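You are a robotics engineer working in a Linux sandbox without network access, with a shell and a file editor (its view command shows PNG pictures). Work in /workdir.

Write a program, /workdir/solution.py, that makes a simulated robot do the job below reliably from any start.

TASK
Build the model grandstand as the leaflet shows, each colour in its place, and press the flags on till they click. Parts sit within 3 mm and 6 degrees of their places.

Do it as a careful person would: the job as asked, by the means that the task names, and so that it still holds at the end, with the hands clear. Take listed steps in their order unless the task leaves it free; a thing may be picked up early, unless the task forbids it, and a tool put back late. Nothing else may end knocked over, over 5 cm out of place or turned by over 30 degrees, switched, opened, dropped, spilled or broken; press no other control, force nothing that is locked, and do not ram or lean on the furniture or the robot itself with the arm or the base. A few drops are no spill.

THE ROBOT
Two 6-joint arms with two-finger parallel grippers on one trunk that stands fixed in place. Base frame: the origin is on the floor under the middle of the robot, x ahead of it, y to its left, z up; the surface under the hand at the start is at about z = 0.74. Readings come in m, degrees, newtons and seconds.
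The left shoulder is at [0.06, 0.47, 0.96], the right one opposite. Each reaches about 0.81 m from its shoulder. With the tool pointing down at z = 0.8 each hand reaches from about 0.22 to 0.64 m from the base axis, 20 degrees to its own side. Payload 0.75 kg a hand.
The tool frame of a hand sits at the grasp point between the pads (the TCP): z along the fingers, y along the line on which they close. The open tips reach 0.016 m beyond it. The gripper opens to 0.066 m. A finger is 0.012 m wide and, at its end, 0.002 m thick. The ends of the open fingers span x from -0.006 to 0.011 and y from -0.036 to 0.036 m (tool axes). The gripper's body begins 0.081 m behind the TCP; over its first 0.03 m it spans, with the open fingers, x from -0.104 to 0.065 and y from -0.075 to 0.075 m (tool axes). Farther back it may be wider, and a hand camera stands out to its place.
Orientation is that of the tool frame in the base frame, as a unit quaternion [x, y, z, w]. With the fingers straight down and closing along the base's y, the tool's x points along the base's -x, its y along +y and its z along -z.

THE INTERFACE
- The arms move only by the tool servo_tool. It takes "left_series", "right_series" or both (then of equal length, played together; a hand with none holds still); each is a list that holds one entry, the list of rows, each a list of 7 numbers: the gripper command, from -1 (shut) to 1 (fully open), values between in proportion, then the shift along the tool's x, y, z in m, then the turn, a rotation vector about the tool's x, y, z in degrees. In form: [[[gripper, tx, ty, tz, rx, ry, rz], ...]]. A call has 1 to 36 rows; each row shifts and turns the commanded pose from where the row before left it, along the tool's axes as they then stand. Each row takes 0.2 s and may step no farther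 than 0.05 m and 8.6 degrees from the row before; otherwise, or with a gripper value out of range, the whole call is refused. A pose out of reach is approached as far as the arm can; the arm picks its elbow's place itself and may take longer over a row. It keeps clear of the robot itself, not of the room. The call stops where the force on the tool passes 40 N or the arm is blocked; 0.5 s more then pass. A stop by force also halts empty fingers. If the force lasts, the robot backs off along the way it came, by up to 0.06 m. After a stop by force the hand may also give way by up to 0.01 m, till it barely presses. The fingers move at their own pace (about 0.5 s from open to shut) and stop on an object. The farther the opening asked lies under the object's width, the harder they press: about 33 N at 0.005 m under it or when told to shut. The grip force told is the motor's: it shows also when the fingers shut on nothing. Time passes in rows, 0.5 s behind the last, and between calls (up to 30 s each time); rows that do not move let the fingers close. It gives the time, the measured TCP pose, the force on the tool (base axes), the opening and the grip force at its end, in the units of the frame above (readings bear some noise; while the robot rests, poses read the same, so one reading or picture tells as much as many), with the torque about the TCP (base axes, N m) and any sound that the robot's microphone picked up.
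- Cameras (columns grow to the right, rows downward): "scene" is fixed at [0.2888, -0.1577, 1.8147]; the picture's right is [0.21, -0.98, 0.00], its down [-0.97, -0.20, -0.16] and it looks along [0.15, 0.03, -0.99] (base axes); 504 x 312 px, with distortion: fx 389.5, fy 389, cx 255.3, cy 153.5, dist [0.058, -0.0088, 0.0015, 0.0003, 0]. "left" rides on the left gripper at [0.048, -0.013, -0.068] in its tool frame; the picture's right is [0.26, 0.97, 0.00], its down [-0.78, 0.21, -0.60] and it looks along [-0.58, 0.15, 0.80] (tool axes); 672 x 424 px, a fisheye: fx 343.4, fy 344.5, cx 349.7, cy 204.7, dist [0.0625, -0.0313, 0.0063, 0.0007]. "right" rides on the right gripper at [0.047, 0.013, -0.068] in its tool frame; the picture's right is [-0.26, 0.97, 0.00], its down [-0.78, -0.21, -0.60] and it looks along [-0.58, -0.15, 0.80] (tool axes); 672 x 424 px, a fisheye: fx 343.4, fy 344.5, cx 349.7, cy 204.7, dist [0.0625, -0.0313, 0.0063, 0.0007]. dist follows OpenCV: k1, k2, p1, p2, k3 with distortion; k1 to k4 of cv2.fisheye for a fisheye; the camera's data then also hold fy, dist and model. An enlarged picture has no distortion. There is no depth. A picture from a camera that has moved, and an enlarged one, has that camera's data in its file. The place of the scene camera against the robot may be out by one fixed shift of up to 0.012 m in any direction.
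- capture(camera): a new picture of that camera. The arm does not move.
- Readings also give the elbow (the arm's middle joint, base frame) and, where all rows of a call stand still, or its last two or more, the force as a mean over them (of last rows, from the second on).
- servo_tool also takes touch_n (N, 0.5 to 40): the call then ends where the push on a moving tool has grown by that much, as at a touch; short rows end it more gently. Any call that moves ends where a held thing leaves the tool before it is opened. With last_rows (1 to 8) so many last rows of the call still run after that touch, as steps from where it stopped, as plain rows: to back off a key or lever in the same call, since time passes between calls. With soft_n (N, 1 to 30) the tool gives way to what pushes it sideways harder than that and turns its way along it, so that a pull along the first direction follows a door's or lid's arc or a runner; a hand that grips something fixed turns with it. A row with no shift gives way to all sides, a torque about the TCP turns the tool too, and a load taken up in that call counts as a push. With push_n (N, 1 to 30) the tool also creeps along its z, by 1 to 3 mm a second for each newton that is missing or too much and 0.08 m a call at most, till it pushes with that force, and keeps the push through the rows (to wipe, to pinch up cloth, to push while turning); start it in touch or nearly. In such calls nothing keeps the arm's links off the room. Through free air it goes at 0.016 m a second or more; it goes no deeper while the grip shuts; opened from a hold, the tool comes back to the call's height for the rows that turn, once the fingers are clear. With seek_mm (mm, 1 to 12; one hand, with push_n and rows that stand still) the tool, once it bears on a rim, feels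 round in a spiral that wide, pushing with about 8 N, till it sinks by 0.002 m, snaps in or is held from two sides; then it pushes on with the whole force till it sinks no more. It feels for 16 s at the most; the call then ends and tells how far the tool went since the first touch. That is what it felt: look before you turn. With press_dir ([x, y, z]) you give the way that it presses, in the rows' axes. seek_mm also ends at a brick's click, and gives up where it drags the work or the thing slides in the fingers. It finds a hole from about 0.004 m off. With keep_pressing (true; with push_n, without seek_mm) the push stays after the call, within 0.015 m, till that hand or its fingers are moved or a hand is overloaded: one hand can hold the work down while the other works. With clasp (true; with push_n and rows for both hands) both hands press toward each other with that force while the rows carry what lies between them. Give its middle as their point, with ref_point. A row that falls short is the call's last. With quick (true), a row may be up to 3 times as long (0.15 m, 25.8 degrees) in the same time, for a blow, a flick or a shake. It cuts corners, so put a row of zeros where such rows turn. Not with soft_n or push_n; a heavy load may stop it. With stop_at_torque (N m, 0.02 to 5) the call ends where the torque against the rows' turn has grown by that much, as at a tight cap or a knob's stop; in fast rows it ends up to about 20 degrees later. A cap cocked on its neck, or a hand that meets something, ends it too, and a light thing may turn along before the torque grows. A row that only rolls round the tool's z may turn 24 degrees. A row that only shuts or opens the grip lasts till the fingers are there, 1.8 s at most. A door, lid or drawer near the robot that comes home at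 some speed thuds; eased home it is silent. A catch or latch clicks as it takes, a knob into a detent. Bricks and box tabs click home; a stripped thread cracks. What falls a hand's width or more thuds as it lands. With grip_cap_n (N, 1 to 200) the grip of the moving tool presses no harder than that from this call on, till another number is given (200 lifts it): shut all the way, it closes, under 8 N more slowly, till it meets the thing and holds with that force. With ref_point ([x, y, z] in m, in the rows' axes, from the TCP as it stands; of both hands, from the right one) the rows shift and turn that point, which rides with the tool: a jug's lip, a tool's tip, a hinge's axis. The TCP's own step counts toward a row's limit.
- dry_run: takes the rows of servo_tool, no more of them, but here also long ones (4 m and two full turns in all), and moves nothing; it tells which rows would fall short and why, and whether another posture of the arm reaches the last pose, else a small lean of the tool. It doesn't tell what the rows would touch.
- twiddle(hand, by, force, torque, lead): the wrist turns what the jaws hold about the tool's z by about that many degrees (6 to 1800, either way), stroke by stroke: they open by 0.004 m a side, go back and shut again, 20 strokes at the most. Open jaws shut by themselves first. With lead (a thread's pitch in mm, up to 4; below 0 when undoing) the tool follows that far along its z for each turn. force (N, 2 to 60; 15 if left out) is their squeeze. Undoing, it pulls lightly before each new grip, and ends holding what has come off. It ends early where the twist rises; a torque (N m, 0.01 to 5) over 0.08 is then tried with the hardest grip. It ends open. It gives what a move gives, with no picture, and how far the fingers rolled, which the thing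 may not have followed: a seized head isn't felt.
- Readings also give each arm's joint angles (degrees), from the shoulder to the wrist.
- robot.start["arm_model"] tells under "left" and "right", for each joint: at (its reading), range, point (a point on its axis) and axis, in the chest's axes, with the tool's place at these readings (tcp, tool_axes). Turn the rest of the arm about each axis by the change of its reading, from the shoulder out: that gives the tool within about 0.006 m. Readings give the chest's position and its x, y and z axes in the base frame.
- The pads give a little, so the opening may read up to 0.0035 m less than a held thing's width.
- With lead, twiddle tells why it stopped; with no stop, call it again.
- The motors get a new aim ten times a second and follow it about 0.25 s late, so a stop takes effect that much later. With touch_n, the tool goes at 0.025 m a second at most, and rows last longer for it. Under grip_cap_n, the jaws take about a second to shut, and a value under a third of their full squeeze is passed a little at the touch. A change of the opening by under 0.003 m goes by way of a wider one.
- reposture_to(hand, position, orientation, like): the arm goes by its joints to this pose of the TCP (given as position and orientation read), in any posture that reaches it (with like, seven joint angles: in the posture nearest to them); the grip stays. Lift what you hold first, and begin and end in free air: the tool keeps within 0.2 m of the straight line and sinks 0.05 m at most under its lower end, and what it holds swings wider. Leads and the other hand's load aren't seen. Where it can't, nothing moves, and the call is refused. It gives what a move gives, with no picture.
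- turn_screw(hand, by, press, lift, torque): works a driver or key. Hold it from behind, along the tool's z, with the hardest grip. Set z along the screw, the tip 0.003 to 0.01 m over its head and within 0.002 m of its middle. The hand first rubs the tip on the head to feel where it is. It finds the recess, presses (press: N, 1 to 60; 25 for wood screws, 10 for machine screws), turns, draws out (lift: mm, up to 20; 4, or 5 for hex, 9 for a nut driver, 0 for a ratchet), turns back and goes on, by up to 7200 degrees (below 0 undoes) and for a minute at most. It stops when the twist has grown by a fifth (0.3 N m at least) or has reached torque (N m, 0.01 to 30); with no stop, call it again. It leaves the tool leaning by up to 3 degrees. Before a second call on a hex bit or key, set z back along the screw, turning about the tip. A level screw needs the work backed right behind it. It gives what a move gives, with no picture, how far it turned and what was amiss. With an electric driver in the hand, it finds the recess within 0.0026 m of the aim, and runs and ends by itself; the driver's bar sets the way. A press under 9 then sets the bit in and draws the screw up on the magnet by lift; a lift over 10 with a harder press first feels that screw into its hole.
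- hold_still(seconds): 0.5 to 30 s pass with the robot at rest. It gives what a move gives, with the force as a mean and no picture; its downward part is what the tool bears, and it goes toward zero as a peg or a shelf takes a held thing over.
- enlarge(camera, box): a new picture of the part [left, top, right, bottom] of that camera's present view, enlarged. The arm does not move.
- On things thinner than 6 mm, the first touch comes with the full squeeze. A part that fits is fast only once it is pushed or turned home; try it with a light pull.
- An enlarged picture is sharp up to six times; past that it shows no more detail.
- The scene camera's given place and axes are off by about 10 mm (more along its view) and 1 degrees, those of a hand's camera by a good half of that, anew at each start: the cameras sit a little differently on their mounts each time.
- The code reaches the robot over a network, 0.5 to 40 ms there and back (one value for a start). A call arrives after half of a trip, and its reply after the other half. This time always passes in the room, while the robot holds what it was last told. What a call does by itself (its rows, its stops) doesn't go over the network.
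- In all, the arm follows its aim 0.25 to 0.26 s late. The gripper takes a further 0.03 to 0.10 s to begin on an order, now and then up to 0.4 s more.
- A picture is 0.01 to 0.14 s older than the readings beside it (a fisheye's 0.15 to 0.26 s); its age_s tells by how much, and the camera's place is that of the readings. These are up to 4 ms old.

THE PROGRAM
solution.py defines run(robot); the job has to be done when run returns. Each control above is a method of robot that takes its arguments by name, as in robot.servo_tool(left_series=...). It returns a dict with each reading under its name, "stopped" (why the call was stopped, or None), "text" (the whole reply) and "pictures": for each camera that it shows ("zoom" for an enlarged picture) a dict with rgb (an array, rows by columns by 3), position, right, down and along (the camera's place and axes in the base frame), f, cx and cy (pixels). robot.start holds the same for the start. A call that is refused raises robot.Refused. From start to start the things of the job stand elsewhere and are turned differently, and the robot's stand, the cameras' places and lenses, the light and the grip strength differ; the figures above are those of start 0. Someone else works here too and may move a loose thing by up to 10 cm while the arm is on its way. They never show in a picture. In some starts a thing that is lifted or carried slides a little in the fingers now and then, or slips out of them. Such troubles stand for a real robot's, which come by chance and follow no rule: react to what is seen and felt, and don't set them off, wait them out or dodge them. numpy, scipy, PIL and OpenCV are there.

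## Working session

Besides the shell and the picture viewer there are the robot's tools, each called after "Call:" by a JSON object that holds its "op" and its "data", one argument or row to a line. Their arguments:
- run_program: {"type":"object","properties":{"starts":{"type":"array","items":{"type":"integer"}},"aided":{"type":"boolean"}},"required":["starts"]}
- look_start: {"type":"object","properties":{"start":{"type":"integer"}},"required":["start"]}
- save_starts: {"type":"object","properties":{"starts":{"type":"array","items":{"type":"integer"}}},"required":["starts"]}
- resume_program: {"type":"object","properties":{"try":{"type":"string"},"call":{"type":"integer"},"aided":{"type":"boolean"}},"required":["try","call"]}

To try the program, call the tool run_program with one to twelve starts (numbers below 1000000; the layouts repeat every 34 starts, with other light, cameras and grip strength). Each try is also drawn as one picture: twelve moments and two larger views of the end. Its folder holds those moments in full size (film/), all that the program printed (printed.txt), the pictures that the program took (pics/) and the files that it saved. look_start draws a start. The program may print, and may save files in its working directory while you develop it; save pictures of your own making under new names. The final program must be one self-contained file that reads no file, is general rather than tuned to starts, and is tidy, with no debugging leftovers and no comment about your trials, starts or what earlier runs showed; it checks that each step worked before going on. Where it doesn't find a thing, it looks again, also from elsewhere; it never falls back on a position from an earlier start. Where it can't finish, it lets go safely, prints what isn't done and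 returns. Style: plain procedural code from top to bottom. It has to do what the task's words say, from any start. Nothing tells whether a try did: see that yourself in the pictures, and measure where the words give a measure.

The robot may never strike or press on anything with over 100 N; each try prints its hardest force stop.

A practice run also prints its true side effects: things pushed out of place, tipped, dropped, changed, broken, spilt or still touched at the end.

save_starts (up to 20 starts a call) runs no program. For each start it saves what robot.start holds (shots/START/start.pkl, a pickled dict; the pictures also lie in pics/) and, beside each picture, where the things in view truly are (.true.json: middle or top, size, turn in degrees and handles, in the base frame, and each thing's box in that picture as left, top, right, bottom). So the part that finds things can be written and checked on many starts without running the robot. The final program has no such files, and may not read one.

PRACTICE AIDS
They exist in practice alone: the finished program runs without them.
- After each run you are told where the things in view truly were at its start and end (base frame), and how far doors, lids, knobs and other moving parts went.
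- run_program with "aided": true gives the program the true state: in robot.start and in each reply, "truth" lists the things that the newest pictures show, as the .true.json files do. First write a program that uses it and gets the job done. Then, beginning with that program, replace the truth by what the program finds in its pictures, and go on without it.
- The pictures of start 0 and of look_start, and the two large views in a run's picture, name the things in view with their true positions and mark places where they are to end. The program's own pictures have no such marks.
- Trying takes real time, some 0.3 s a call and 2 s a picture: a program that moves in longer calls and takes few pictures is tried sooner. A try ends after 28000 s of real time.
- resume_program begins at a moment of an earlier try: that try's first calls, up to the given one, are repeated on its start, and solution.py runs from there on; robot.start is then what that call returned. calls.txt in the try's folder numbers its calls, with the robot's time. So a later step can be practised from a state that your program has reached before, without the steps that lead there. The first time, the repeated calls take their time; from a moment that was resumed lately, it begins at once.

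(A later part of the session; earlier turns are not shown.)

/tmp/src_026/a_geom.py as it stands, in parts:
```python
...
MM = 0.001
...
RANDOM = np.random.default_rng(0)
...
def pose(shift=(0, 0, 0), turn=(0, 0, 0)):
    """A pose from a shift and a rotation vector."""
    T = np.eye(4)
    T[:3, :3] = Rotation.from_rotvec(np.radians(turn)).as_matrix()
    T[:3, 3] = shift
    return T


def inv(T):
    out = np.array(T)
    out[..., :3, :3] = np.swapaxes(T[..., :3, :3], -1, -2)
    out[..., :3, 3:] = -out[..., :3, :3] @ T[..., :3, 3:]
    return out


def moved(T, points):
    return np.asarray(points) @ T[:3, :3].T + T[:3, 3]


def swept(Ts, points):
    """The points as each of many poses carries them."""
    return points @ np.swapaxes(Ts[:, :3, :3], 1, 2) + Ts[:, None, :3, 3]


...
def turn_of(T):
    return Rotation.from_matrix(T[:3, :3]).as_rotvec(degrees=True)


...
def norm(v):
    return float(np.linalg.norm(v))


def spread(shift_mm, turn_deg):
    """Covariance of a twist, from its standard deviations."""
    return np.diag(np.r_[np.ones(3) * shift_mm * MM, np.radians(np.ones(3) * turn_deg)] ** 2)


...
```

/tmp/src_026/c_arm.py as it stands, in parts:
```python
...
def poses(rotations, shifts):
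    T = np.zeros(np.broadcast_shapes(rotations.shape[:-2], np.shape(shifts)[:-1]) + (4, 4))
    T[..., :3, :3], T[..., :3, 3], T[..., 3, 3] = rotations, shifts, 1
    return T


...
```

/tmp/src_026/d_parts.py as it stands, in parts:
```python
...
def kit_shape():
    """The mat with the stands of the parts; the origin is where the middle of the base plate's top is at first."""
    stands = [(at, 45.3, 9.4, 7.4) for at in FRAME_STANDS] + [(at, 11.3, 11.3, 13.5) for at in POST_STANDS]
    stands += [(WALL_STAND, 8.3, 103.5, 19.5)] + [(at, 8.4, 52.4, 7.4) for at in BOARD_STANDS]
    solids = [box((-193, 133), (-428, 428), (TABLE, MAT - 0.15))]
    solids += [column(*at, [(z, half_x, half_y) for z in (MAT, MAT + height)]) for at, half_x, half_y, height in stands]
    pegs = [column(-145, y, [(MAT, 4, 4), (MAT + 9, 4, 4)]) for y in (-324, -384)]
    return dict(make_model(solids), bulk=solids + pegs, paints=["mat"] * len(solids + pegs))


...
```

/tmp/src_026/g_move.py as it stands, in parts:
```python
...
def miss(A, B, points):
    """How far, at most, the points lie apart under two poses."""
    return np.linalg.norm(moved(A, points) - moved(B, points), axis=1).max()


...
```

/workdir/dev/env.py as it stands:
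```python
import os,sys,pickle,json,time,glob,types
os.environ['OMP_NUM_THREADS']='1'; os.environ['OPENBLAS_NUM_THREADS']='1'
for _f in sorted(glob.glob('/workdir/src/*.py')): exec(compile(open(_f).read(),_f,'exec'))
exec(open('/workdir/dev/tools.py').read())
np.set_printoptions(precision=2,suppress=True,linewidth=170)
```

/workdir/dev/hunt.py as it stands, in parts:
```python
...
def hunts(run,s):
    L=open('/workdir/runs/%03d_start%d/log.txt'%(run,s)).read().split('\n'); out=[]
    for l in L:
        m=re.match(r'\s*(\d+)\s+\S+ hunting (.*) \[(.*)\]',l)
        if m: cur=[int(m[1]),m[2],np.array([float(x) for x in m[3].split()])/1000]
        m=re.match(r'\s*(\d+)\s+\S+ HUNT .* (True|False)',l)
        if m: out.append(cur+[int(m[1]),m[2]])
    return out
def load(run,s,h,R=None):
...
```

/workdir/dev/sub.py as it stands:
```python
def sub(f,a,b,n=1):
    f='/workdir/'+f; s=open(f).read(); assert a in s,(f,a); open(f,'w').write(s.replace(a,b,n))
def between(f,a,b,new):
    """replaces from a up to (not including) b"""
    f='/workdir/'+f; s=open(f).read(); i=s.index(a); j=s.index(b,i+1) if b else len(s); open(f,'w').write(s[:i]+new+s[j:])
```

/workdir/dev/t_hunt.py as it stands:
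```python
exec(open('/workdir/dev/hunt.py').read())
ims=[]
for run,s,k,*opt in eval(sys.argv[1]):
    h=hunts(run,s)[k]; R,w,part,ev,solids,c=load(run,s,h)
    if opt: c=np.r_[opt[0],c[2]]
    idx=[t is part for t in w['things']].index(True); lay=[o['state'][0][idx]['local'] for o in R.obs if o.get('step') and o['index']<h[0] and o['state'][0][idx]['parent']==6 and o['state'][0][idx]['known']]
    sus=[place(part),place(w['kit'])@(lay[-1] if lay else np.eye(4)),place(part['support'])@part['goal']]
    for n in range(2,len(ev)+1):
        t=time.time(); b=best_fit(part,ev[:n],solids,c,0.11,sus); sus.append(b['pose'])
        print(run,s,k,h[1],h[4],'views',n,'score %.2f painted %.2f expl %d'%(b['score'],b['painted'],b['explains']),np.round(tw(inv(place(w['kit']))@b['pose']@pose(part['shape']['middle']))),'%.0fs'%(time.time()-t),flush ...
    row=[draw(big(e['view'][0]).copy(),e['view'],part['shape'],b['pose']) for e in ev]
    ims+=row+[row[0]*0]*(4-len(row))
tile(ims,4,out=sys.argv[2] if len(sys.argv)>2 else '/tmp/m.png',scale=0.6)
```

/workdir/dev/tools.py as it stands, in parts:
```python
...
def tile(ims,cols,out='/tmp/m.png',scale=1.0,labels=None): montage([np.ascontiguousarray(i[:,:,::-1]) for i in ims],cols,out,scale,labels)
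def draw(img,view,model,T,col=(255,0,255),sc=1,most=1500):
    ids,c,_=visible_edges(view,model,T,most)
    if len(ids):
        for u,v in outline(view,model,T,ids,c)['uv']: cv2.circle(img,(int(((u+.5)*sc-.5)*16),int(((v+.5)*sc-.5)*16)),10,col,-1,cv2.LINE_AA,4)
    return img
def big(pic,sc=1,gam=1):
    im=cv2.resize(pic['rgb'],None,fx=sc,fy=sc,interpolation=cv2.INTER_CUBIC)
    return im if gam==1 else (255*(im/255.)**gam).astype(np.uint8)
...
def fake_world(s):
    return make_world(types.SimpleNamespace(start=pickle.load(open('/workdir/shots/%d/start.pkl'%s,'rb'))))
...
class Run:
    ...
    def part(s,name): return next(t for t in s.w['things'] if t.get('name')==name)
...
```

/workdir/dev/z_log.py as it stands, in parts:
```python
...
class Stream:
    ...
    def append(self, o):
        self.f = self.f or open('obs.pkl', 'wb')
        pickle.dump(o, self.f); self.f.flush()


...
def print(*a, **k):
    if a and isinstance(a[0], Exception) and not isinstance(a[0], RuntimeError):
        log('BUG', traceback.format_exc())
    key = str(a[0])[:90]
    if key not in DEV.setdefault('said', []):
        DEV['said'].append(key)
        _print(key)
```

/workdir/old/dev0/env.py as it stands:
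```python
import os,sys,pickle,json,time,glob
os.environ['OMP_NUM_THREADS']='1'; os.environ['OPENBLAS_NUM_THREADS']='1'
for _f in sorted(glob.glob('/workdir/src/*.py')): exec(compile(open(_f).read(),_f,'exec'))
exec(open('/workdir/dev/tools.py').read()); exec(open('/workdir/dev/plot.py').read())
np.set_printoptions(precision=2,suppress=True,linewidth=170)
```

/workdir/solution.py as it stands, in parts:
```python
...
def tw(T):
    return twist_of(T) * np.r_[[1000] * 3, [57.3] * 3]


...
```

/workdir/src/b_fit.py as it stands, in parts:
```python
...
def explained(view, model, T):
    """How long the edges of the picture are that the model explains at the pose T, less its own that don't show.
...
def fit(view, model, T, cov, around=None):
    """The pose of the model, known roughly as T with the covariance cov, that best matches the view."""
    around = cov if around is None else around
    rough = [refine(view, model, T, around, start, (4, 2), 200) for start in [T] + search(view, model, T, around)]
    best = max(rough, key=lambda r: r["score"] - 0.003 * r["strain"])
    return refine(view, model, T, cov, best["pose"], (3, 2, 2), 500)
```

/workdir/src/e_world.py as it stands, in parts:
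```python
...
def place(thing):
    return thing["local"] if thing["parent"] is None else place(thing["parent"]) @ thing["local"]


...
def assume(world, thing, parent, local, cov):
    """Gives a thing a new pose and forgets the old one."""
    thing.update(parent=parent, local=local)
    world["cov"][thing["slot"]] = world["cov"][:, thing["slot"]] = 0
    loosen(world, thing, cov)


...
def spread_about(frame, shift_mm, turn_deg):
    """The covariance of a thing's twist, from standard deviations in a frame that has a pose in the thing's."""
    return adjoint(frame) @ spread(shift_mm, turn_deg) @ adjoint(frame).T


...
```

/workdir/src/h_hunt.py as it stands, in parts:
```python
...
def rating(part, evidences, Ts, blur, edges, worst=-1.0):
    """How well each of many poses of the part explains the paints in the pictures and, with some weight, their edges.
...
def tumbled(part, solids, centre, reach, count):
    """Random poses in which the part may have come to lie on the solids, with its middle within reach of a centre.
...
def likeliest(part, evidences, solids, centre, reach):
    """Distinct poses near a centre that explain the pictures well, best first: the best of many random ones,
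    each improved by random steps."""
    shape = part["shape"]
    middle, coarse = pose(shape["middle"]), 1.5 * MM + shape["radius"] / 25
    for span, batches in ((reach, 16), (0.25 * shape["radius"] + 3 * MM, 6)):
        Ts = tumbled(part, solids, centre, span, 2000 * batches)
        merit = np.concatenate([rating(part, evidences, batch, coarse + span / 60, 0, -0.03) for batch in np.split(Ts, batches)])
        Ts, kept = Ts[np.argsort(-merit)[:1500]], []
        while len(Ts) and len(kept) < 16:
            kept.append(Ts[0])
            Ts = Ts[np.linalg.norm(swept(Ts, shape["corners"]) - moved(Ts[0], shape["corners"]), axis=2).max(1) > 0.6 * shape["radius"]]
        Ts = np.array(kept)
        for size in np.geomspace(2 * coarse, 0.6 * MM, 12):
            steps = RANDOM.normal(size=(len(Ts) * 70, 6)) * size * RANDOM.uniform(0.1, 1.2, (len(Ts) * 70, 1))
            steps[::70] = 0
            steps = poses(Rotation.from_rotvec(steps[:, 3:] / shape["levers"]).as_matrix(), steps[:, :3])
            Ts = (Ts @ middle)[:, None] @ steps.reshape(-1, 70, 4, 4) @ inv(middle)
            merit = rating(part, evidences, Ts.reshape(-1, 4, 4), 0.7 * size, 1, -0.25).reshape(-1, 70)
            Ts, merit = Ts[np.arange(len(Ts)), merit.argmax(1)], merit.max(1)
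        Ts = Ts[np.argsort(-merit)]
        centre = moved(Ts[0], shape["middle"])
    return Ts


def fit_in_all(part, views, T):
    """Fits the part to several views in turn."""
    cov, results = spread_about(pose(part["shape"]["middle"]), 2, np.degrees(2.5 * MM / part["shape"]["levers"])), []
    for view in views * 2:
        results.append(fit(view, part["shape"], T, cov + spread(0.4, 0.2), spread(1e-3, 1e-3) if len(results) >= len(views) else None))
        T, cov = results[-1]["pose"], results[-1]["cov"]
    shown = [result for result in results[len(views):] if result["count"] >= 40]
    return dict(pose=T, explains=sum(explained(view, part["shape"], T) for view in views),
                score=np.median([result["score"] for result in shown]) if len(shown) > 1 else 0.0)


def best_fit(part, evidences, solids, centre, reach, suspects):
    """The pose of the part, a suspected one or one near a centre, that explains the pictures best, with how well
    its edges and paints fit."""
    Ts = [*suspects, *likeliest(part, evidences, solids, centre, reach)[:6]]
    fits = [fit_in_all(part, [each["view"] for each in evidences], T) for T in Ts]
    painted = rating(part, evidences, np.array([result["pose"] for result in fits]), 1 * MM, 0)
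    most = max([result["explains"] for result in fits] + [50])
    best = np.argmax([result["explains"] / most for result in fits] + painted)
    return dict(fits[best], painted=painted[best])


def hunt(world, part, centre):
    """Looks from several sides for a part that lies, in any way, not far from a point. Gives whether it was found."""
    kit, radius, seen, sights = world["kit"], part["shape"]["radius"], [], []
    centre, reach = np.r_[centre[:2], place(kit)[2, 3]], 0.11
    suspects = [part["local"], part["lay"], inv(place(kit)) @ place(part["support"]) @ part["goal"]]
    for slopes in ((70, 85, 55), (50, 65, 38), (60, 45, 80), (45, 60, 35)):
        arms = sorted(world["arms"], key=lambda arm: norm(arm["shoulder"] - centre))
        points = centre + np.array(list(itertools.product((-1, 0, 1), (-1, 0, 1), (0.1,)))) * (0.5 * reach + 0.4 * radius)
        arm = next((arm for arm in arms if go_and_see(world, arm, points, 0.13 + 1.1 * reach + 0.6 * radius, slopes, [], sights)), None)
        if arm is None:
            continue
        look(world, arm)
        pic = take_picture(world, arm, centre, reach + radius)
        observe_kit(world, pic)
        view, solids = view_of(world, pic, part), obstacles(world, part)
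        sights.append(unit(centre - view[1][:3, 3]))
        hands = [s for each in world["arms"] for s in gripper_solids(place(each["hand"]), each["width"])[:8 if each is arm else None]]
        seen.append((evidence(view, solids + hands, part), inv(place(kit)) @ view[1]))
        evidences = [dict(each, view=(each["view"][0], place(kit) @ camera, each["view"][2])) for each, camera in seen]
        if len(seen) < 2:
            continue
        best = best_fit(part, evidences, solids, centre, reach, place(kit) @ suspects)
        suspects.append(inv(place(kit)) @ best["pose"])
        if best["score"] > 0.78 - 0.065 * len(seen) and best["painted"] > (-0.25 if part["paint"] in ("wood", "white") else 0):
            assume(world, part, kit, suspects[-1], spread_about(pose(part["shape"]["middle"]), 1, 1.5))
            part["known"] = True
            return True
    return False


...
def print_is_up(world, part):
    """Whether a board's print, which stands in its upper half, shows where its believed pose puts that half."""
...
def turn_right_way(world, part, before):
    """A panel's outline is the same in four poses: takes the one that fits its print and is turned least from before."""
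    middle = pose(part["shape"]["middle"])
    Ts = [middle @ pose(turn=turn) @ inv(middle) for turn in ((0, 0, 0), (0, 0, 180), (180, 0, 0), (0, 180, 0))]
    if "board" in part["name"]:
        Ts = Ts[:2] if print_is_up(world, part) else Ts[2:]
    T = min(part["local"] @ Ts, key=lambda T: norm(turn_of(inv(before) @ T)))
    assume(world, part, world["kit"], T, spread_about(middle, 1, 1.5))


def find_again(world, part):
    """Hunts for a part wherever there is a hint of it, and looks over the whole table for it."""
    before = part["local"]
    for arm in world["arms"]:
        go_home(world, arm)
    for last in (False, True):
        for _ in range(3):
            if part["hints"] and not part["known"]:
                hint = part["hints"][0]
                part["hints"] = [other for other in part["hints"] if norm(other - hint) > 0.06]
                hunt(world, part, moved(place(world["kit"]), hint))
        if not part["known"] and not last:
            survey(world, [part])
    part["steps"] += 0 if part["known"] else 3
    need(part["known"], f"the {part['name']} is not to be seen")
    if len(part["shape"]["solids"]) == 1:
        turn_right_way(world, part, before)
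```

View /tmp/m.png

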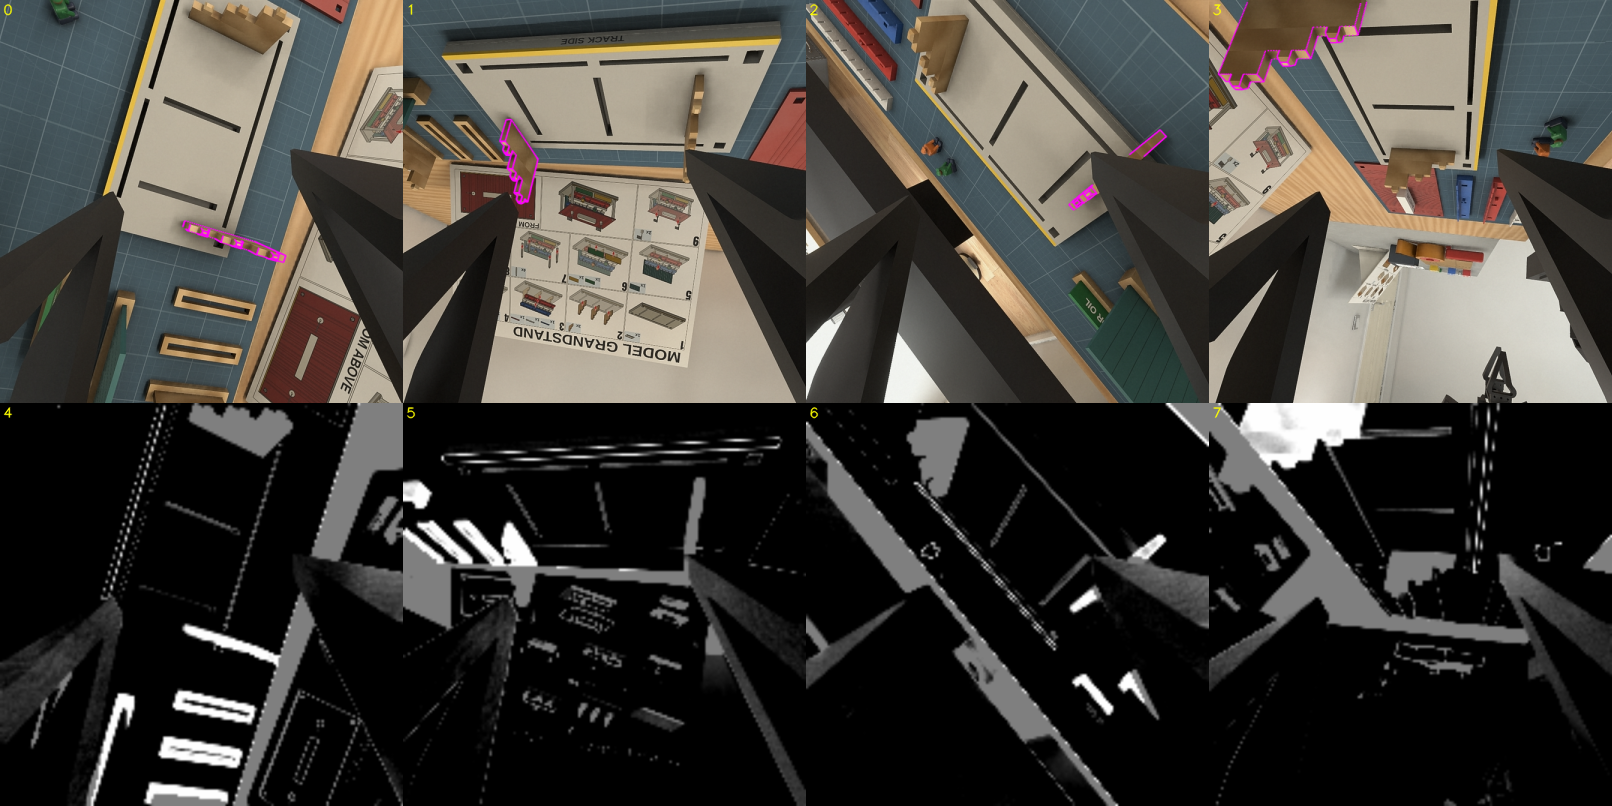

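```bash
cd /workdir && python - <<'E'
exec(open('/workdir/dev/sub.py').read())
sub('src/d_parts.py','''paints=["mat"] * len(solids + pegs))''','''paints=["mat"] + ["wood"] * len(solids[1:] + pegs))''')
E
grep -n '"mat"\|\["paint"\]' src/*.py | cut -c1-170
cat > dev/t_hunt2.py <<'E'
exec(open('/workdir/dev/hunt.py').read())
cases=[(26,1,0,(0.471,-0.15)),(26,1,10,None),(26,8,0,None),(26,8,3,None),(26,10,0,None),(26,10,1,None),(26,12,0,None),(26,12,1,None),(26,12,2,None),(26,12,6,None),(26,15,0,None),(26,15,3,None),(26,16,0,None),(26,19,0,None)]
out=[]
for run,s,k,c0 in cases:
    h=hunts(run,s)[k]; R,w,part,ev,solids,c=load(run,s,h); K=place(w['kit'])
    if c0: c=np.r_[c0,c[2]]
    sus=[K@pose(np.array([51,-104,0])*MM)] if c0 else []
    bs=[best_fit(part,ev,solids,c,0.11,sus) for _ in range(3)]; b=max(bs,key=lambda b:b['explains'])
    print(run,s,k,h[1],len(ev),[int(x['explains']) for x in bs],'%.2f %.2f'%(b['score'],b['painted']),np.round(tw(inv(K)@b['pose']@pose(part['shape']['middle']))),flush=True)
    ev=[dict(e,view=({k:v for k,v in e['view'][0].items() if k not in ('camera','smooth','edge maps')}|{'camera':{'white':e['view'][0]['camera']['white']}},)+e['view'][1:]) for e in ev]
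    out.append((h[1],place(part),ev,solids,c,b['pose']))
pickle.dump(out,open('/tmp/huntcases.pkl','wb'))
E
python dev/t_hunt2.py
```

```text
src/d_parts.py:62:    return dict(make_model(solids), bulk=solids + pegs, paints=["mat"] + ["wood"] * len(solids[1:] + pegs))
src/e_world.py:165:            solids += [placed(s, T, 0, thing["paint"] if paint == "own" else paint, frail) for s, paint in zip(shape["bulk"], shape["paints"])]
src/h_find.py:121:    white = [s for s in view[2] if s["paint"] in ("white", "any") and s["corners"][:, 2].max() > T[2, 3] + 1.5 * MM]
src/h_find.py:139:    return [part["paint"], next((paint for paint in part["shape"]["paints"] if paint != "own"), part["paint"])]
src/h_find.py:219:        peaks = blobs(paint_maps(tint, arm["camera"], [part["paint"]])[..., 0].clip(0) * shows, radius / step)
src/h_hunt.py:12:    expected = np.array([str(s["paint"]) for s in solids] + ["any"])[which].reshape(rgb.shape[:2])
src/h_hunt.py:146:        if best["score"] > 0.78 - 0.065 * len(seen) and best["painted"] > (-0.25 if part["paint"] in ("wood", "white") else 0):
src/j_job.py:21:    return len(uv) < 5 or (paint_maps(tints(sample(smooth(pic), uv[None])), pic["camera"], [part["paint"]]) > 0).mean() > 0.25
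src/j_job.py:287:            equal = twin is not part and twin["shape"] is part["shape"] and twin["paint"] == part["paint"]
26 1 0 middle frame 4 [2963, 2958, 2963] 0.80 0.33 [  51. -105.   35.   -0.   -0.   -1.]
26 1 10 right frame 2 [-289, -376, -307] 0.25 0.46 [-157.  -48.   -7. -133.   -1.  -21.]
26 8 0 blue row 3 [2331, 2325, 457] 0.70 1.11 [-50. 280.  -9.  -0.  -1.   0.]
26 8 3 wall 4 [3555, 3560, 3559] 0.75 1.21 [ -29. -244.    4.   -0. -104.   -0.]
26 10 0 orange figure 2 [532, 533, 528] 0.67 0.11 [ -82.  -74.  -10.   30. -108. -109.]
26 10 1 yellow board 4 [558, 556, 87] 0.75 0.31 [ -33.  -96.   27.  130.    3. -122.]
26 12 0 left frame 4 [3255, 3259, 3261] 0.76 0.60 [18. 59. 35.  0. -0.  1.]
26 12 1 white row 2 [1514, 1515, 1513] 0.81 0.82 [-145.  279.   -9.    0.    0.    1.]
26 12 2 white row 2 [1934, 1934, 1933] 0.83 1.03 [-159.    2.  -12. -164.  -42.  -40.]
26 12 6 green board 2 [798, 297, 820] 0.81 0.41 [ -67. -183.   -2.   -0.   -0.    0.]
26 15 0 red row 2 [2256, 2260, 2260] 0.79 1.04 [-104.  280.   -9.   -0.    2.   -0.]
26 15 3 front right post 2 [942, 939, 820] 0.83 0.95 [-164.  -69.  -13.   69.   70.  -70.]
26 16 0 white row 3 [2039, 337, 2041] 0.87 0.63 [-106.   39.  -12.    5. -154.   -0.]
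26 19 0 red row 2 [1558, 1095, 1546] 0.72 1.06 [-104.  280.   -8.    0.   -1.   -0.]
```

```bash
cd /workdir && cat > dev/t_hunt3.py <<'E'
exec(open('/workdir/dev/env.py').read())
cases=pickle.load(open('/tmp/huntcases.pkl','rb')); w=fake_world(0)
def likeliest2(part, evidences, solids, centre, reach, w0=-0.03, rerank=0, keep=16, w1=-0.25, batches0=16, n=70, its=12, apart=0.6):
    shape = part["shape"]
    middle, coarse = pose(shape["middle"]), 1.5 * MM + shape["radius"] / 25
    for span, batches in ((reach, batches0), (0.25 * shape["radius"] + 3 * MM, 6)):
        Ts = tumbled(part, solids, centre, span, 2000 * batches)
        merit = np.concatenate([rating(part, evidences, batch, coarse + span / 60, 0, w0) for batch in np.split(Ts, batches)])
        Ts, kept = Ts[np.argsort(-merit)[:1500]], []
        if rerank:
            Ts=Ts[np.argsort(-rating(part, evidences, Ts, coarse, 1, rerank))]
        while len(Ts) and len(kept) < keep:
            kept.append(Ts[0])
            Ts = Ts[np.linalg.norm(swept(Ts, shape["corners"]) - moved(Ts[0], shape["corners"]), axis=2).max(1) > apart * shape["radius"]]
        Ts = np.array(kept)
        for size in np.geomspace(2 * coarse, 0.6 * MM, its):
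            steps = RANDOM.normal(size=(len(Ts) * n, 6)) * size * RANDOM.uniform(0.1, 1.2, (len(Ts) * n, 1))
            steps[::n] = 0
            steps = poses(Rotation.from_rotvec(steps[:, 3:] / shape["levers"]).as_matrix(), steps[:, :3])
            Ts = (Ts @ middle)[:, None] @ steps.reshape(-1, n, 4, 4) @ inv(middle)
            merit = rating(part, evidences, Ts.reshape(-1, 4, 4), 0.7 * size, 1, w1).reshape(-1, n)
            Ts, merit = Ts[np.arange(len(Ts)), merit.argmax(1)], merit.max(1)
        Ts = Ts[np.argsort(-merit)]
        centre = moved(Ts[0], shape["middle"])
    return Ts
def dist(part,A,B):
    c=part['shape']['corners']; a,b=moved(A,c),moved(B,c)
    return np.linalg.norm(a[:,None]-b,axis=2).min(1).max()
for opt in eval(sys.argv[1]):
    res=[]; t=time.time()
    for k,(name,last,ev,solids,c,T) in enumerate(cases):
        part=next(p for p in w['parts'] if p['name']==name); part['parent']=None; part['local']=last
        if k==1: T=pose((0.42,-0.07,0.7637))@pose(np.array([-162,-58,17])*MM)@pose(-part['shape']['middle']); continue
        res.append(sum(min(dist(part,A,T) for A in likeliest2(part,ev,solids,c,0.11,**opt)[:6])<3*MM+0.04*part['shape']['radius'] for _ in range(3)))
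    print(opt,res,sum(res),'%.1fs'%((time.time()-t)/39),flush=True)
E
(python dev/t_hunt3.py "[{},dict(w0=-0.15),dict(rerank=-0.25)]" > /tmp/o1 2>&1 & python dev/t_hunt3.py "[dict(w0=-0.4),dict(rerank=-0.6,w1=-0.6),dict(keep=32,n=50)]" > /tmp/o2 2>&1; wait; cat /tmp/o1 /tmp/o2)
```

```text
{} [np.int64(0), np.int64(2), np.int64(3), np.int64(0), np.int64(3), np.int64(2), np.int64(0), np.int64(1), np.int64(3), np.int64(2), np.int64(3), np.int64(1), np.int64(2)] 22 2.1s
{'w0': -0.15} [np.int64(3), np.int64(2), np.int64(3), np.int64(0), np.int64(2), np.int64(2), np.int64(0), np.int64(0), np.int64(3), np.int64(3), np.int64(3), np.int64(1), np.int64(1)] 23 2.1s
{'rerank': -0.25} [np.int64(3), np.int64(1), np.int64(3), np.int64(2), np.int64(0), np.int64(3), np.int64(1), np.int64(3), np.int64(3), np.int64(3), np.int64(3), np.int64(1), np.int64(3)] 29 2.3s
{'w0': -0.4} [np.int64(3), np.int64(1), np.int64(3), np.int64(0), np.int64(3), np.int64(3), np.int64(1), np.int64(0), np.int64(3), np.int64(3), np.int64(3), np.int64(0), np.int64(1)] 24 2.0s
{'rerank': -0.6, 'w1': -0.6} [np.int64(3), np.int64(2), np.int64(3), np.int64(1), np.int64(2), np.int64(3), np.int64(0), np.int64(2), np.int64(3), np.int64(3), np.int64(3), np.int64(1), np.int64(3)] 29 2.3s
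{'keep': 32, 'n': 50} [np.int64(3), np.int64(1), np.int64(3), np.int64(0), np.int64(3), np.int64(3), np.int64(0), np.int64(0), np.int64(3), np.int64(3), np.int64(3), np.int64(0), np.int64(1)] 23 2.5s
```

```bash
cd /workdir && sed -i 's/print(opt,res,sum(res)/print(opt,*res,"|",sum(res)/' dev/t_hunt3.py && (python dev/t_hunt3.py "[dict(rerank=-0.4,w0=-0.15,w1=-0.4),dict(rerank=-0.4,w0=-0.15,w1=-0.4,keep=28,its=16),dict(rerank=-0.4,w0=-0.08,w1=-0.25,keep=24,apart=0.35)]" > /tmp/o1 2>&1 & python dev/t_hunt3.py "[dict(rerank=-0.25,w0=-0.15,w1=-0.25,its=20),dict(rerank=-0.25,w0=-0.08,w1=-0.25,keep=24,apart=0.9),dict(rerank=-0.25,w0=-0.08,w1=-0.25,keep=24,batches0=32)]" > /tmp/o2 2>&1; wait; cat /tmp/o1 /tmp/o2)
```

```text
{'rerank': -0.4, 'w0': -0.15, 'w1': -0.4} 3 2 3 0 1 3 0 3 3 3 3 0 2 | 26 2.3s
{'rerank': -0.4, 'w0': -0.15, 'w1': -0.4, 'keep': 28, 'its': 16} 3 2 3 0 1 3 1 3 3 3 3 1 1 | 27 3.9s
{'rerank': -0.4, 'w0': -0.08, 'w1': -0.25, 'keep': 24, 'apart': 0.35} 3 3 3 0 2 3 0 3 3 3 3 1 3 | 30 3.6s
{'rerank': -0.25, 'w0': -0.15, 'w1': -0.25, 'its': 20} 3 3 3 0 1 3 0 2 3 3 3 0 3 | 27 3.1s
{'rerank': -0.25, 'w0': -0.08, 'w1': -0.25, 'keep': 24, 'apart': 0.9} 3 2 3 1 0 3 0 2 3 3 3 2 2 | 27 2.5s
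{'rerank': -0.25, 'w0': -0.08, 'w1': -0.25, 'keep': 24, 'batches0': 32} 3 2 3 1 0 3 2 3 3 3 3 1 1 | 28 3.8s
```

```bash
cd /workdir && python - <<'E'
exec(open('/workdir/dev/sub.py').read())
sub('src/h_hunt.py','''coarse + span / 60, 0, -0.03) for batch in np.split(Ts, batches)])
        Ts, kept = Ts[np.argsort(-merit)[:1500]], []
        while len(Ts) and len(kept) < 16:''','''coarse + span / 60, 0, -0.05) for batch in np.split(Ts, batches)])
        Ts, kept = Ts[np.argsort(-merit)[:1500]], []
        Ts = Ts[np.argsort(-rating(part, evidences, Ts, coarse, 1, -0.25))]
        while len(Ts) and len(kept) < 24:''')
sub('src/h_hunt.py','> 0.6 * shape["radius"]]','> 0.45 * shape["radius"]]')
between('src/h_hunt.py','def best_fit','def hunt(','''def flips(shape):
    """The turns about a part's middle that leave its box about the same."""
    size, middle, turns = np.ptp(shape["corners"], axis=0), pose(shape["middle"]), Rotation.create_group("O").as_matrix()
    return middle @ poses(turns[np.abs(np.abs(turns) @ size - size).max(1) < 9.5 * MM], 0) @ inv(middle)


def best_fit(part, evidences, Ts):
    """The fit, from any of the poses or from a flip of the best one, that explains the pictures best."""
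    fits = []
    for _ in range(2):
        fits += [fit_in_all(part, evidences, T) for T in Ts]
        most = max([result["explains"] for result in fits] + [50])
        best = max(fits, key=lambda result: result["explains"] / most + result["painted"])
        Ts = best["pose"] @ flips(part["shape"])
    return best


''')
between('src/h_hunt.py','def fit_in_all','def flips','''def fit_in_all(part, evidences, T):
    """Fits the part to several pictures in turn. Gives its pose and how well its edges and paints fit."""
    shape, views, results = part["shape"], [each["view"] for each in evidences], []
    cov = spread_about(pose(shape["middle"]), 2, np.degrees(2.5 * MM / shape["levers"]))
    for view in views * 2:
        results.append(fit(view, shape, T, cov + spread(0.4, 0.2), spread(1e-3, 1e-3) if len(results) >= len(views) else None))
        T, cov = results[-1]["pose"], results[-1]["cov"]
    shown = [result["score"] for result in results[len(views):] if result["count"] >= 40]
    return dict(pose=T, explains=sum(explained(view, shape, T) for view in views), score=np.median(shown) if len(shown) > 1 else 0.0,
                painted=rating(part, evidences, T[None], 1 * MM, 0)[0])


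''')
sub('src/h_hunt.py','best = best_fit(part, evidences, solids, centre, reach, place(kit) @ suspects)','best = best_fit(part, evidences, [*place(kit) @ suspects, *likeliest(part, evidences, solids, centre, reach)[:6]])')
between('src/h_hunt.py','    middle = pose(part["shape"]["middle"])\n    Ts = [middle','def find_again','''    Ts = flips(part["shape"])
    if "board" in part["name"]:
        Ts = Ts[(Ts[:, 2, 2] > 0) == print_is_up(world, part)]
    T = min(part["local"] @ Ts, key=lambda T: norm(turn_of(inv(before) @ T)))
    assume(world, part, world["kit"], T, spread_about(pose(part["shape"]["middle"]), 1, 1.5))


''')
sub('dev/t_hunt.py','best_fit(part,ev[:n],solids,c,0.11,sus)','best_fit(part,ev[:n],[*sus,*likeliest(part,ev[:n],solids,c,0.11)[:6]])')
E
cat > dev/t_hunt4.py <<'E'
exec(open('/workdir/dev/env.py').read())
cases=pickle.load(open('/tmp/huntcases.pkl','rb')); w=fake_world(0)
for p in w['parts']: print(len(flips(p['shape'])),end=' ')
print()
for k,(name,last,ev,solids,c,T) in list(enumerate(cases))[int(sys.argv[1])::2]:
    part=next(p for p in w['parts'] if p['name']==name); part['parent']=None; part['local']=last; t=time.time()
    bs=[best_fit(part,ev[:n],likeliest(part,ev[:n],solids,c,0.11)[:6]) for n in (2,2,len(ev),len(ev))]
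    print(k,name,len(ev),*['| %d %.2f %.2f d%.0f'%(b['explains'],b['score'],b['painted'],1000*miss(b['pose'],T,part['shape']['corners'])) for b in bs],'%.0fs'%((time.time()-t)/4),flush=True)
E
(python dev/t_hunt4.py 0 > /tmp/o1 2>&1 & python dev/t_hunt4.py 1 > /tmp/o2 2>&1; wait; cat /tmp/o1 /tmp/o2)
```

```text
8 8 8 8 8 8 8 8 8 4 4 4 8 8 8 8 4 4 4 
0 middle frame 4 | 1262 0.77 0.30 d0 | 1261 0.77 0.30 d0 | 2964 0.80 0.33 d0 | 2963 0.80 0.33 d0 7s
2 blue row 3 | 1680 0.73 1.10 d1 | 1681 0.73 1.10 d1 | 2335 0.70 1.09 d0 | 2329 0.70 1.09 d0 6s
4 orange figure 2 | 532 0.67 0.17 d0 | 530 0.67 0.17 d0 | 529 0.67 0.17 d0 | 533 0.67 0.17 d0 4s
6 left frame 4 | 1486 0.76 0.59 d0 | 1487 0.76 0.59 d0 | 3262 0.76 0.65 d0 | 3264 0.76 0.65 d0 7s
8 white row 2 | 1937 0.83 1.01 d0 | 1935 0.83 1.01 d0 | 1936 0.83 1.01 d0 | 1938 0.83 1.01 d0 4s
10 red row 2 | 2284 0.79 0.99 d0 | 2264 0.79 0.99 d0 | 2264 0.79 0.99 d0 | 2273 0.79 0.99 d0 4s
12 white row 3 | 1243 0.82 0.78 d1 | 222 0.49 0.77 d15 | 2037 0.87 0.67 d0 | 2046 0.88 0.67 d0 5s
8 8 8 8 8 8 8 8 8 4 4 4 8 8 8 8 4 4 4 
1 right frame 2 | 1496 0.75 0.68 d82 | 1499 0.75 0.68 d82 | 1499 0.75 0.68 d82 | 1496 0.75 0.68 d82 5s
3 wall 4 | 2020 0.81 1.48 d100 | 2022 0.81 1.48 d100 | 3563 0.75 1.20 d194 | 3565 0.75 1.20 d194 6s
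5 yellow board 4 | 373 0.49 -0.19 d224 | 522 0.58 -0.30 d157 | 1072 0.75 -0.14 d144 | 1314 0.66 -0.12 d279 5s
7 white row 2 | 1522 0.81 0.70 d0 | 1522 0.81 0.70 d0 | 1521 0.81 0.70 d0 | 1520 0.81 0.71 d0 5s
9 green board 2 | 797 0.81 0.45 d92 | 796 0.81 0.45 d92 | 800 0.81 0.45 d92 | 804 0.81 0.45 d92 3s
11 front right post 2 | 941 0.83 1.02 d10 | 942 0.83 1.02 d10 | 925 0.83 1.01 d10 | 939 0.83 1.02 d10 4s
13 red row 2 | 1564 0.72 1.04 d0 | 1630 0.72 1.04 d0 | 1588 0.72 1.04 d0 | 1615 0.72 1.03 d0 4s
```

```bash
cd /workdir && cat > /tmp/t.py <<'E'
exec(open('/workdir/dev/env.py').read())
cases=pickle.load(open('/tmp/huntcases.pkl','rb')); w=fake_world(0)
name,last,ev,solids,c,T=cases[5]
part=next(p for p in w['parts'] if p['name']==name); part['parent']=None; part['local']=last
b=best_fit(part,ev,likeliest(part,ev,solids,c,0.11)[:6]); a=fit_in_all(part,ev,T)
print({k:v for k,v in a.items() if k!='pose'},{k:v for k,v in b.items() if k!='pose'})
ims=[draw(draw(big(e['view'][0]).copy(),e['view'],part['shape'],T,(0,255,0)),e['view'],part['shape'],b['pose']) for e in ev]
tile(ims,4,scale=0.7)
E
python /tmp/t.py
```

```text
{'explains': np.float64(561.8263201650163), 'score': np.float64(0.7533513609267777), 'painted': np.float64(0.3273774826892511)} {'explains': np.float64(1060.5677263903385), 'score': np.float64(0.7405839297017639), 'painted': np.float64(-0.09967134144928641)}
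```

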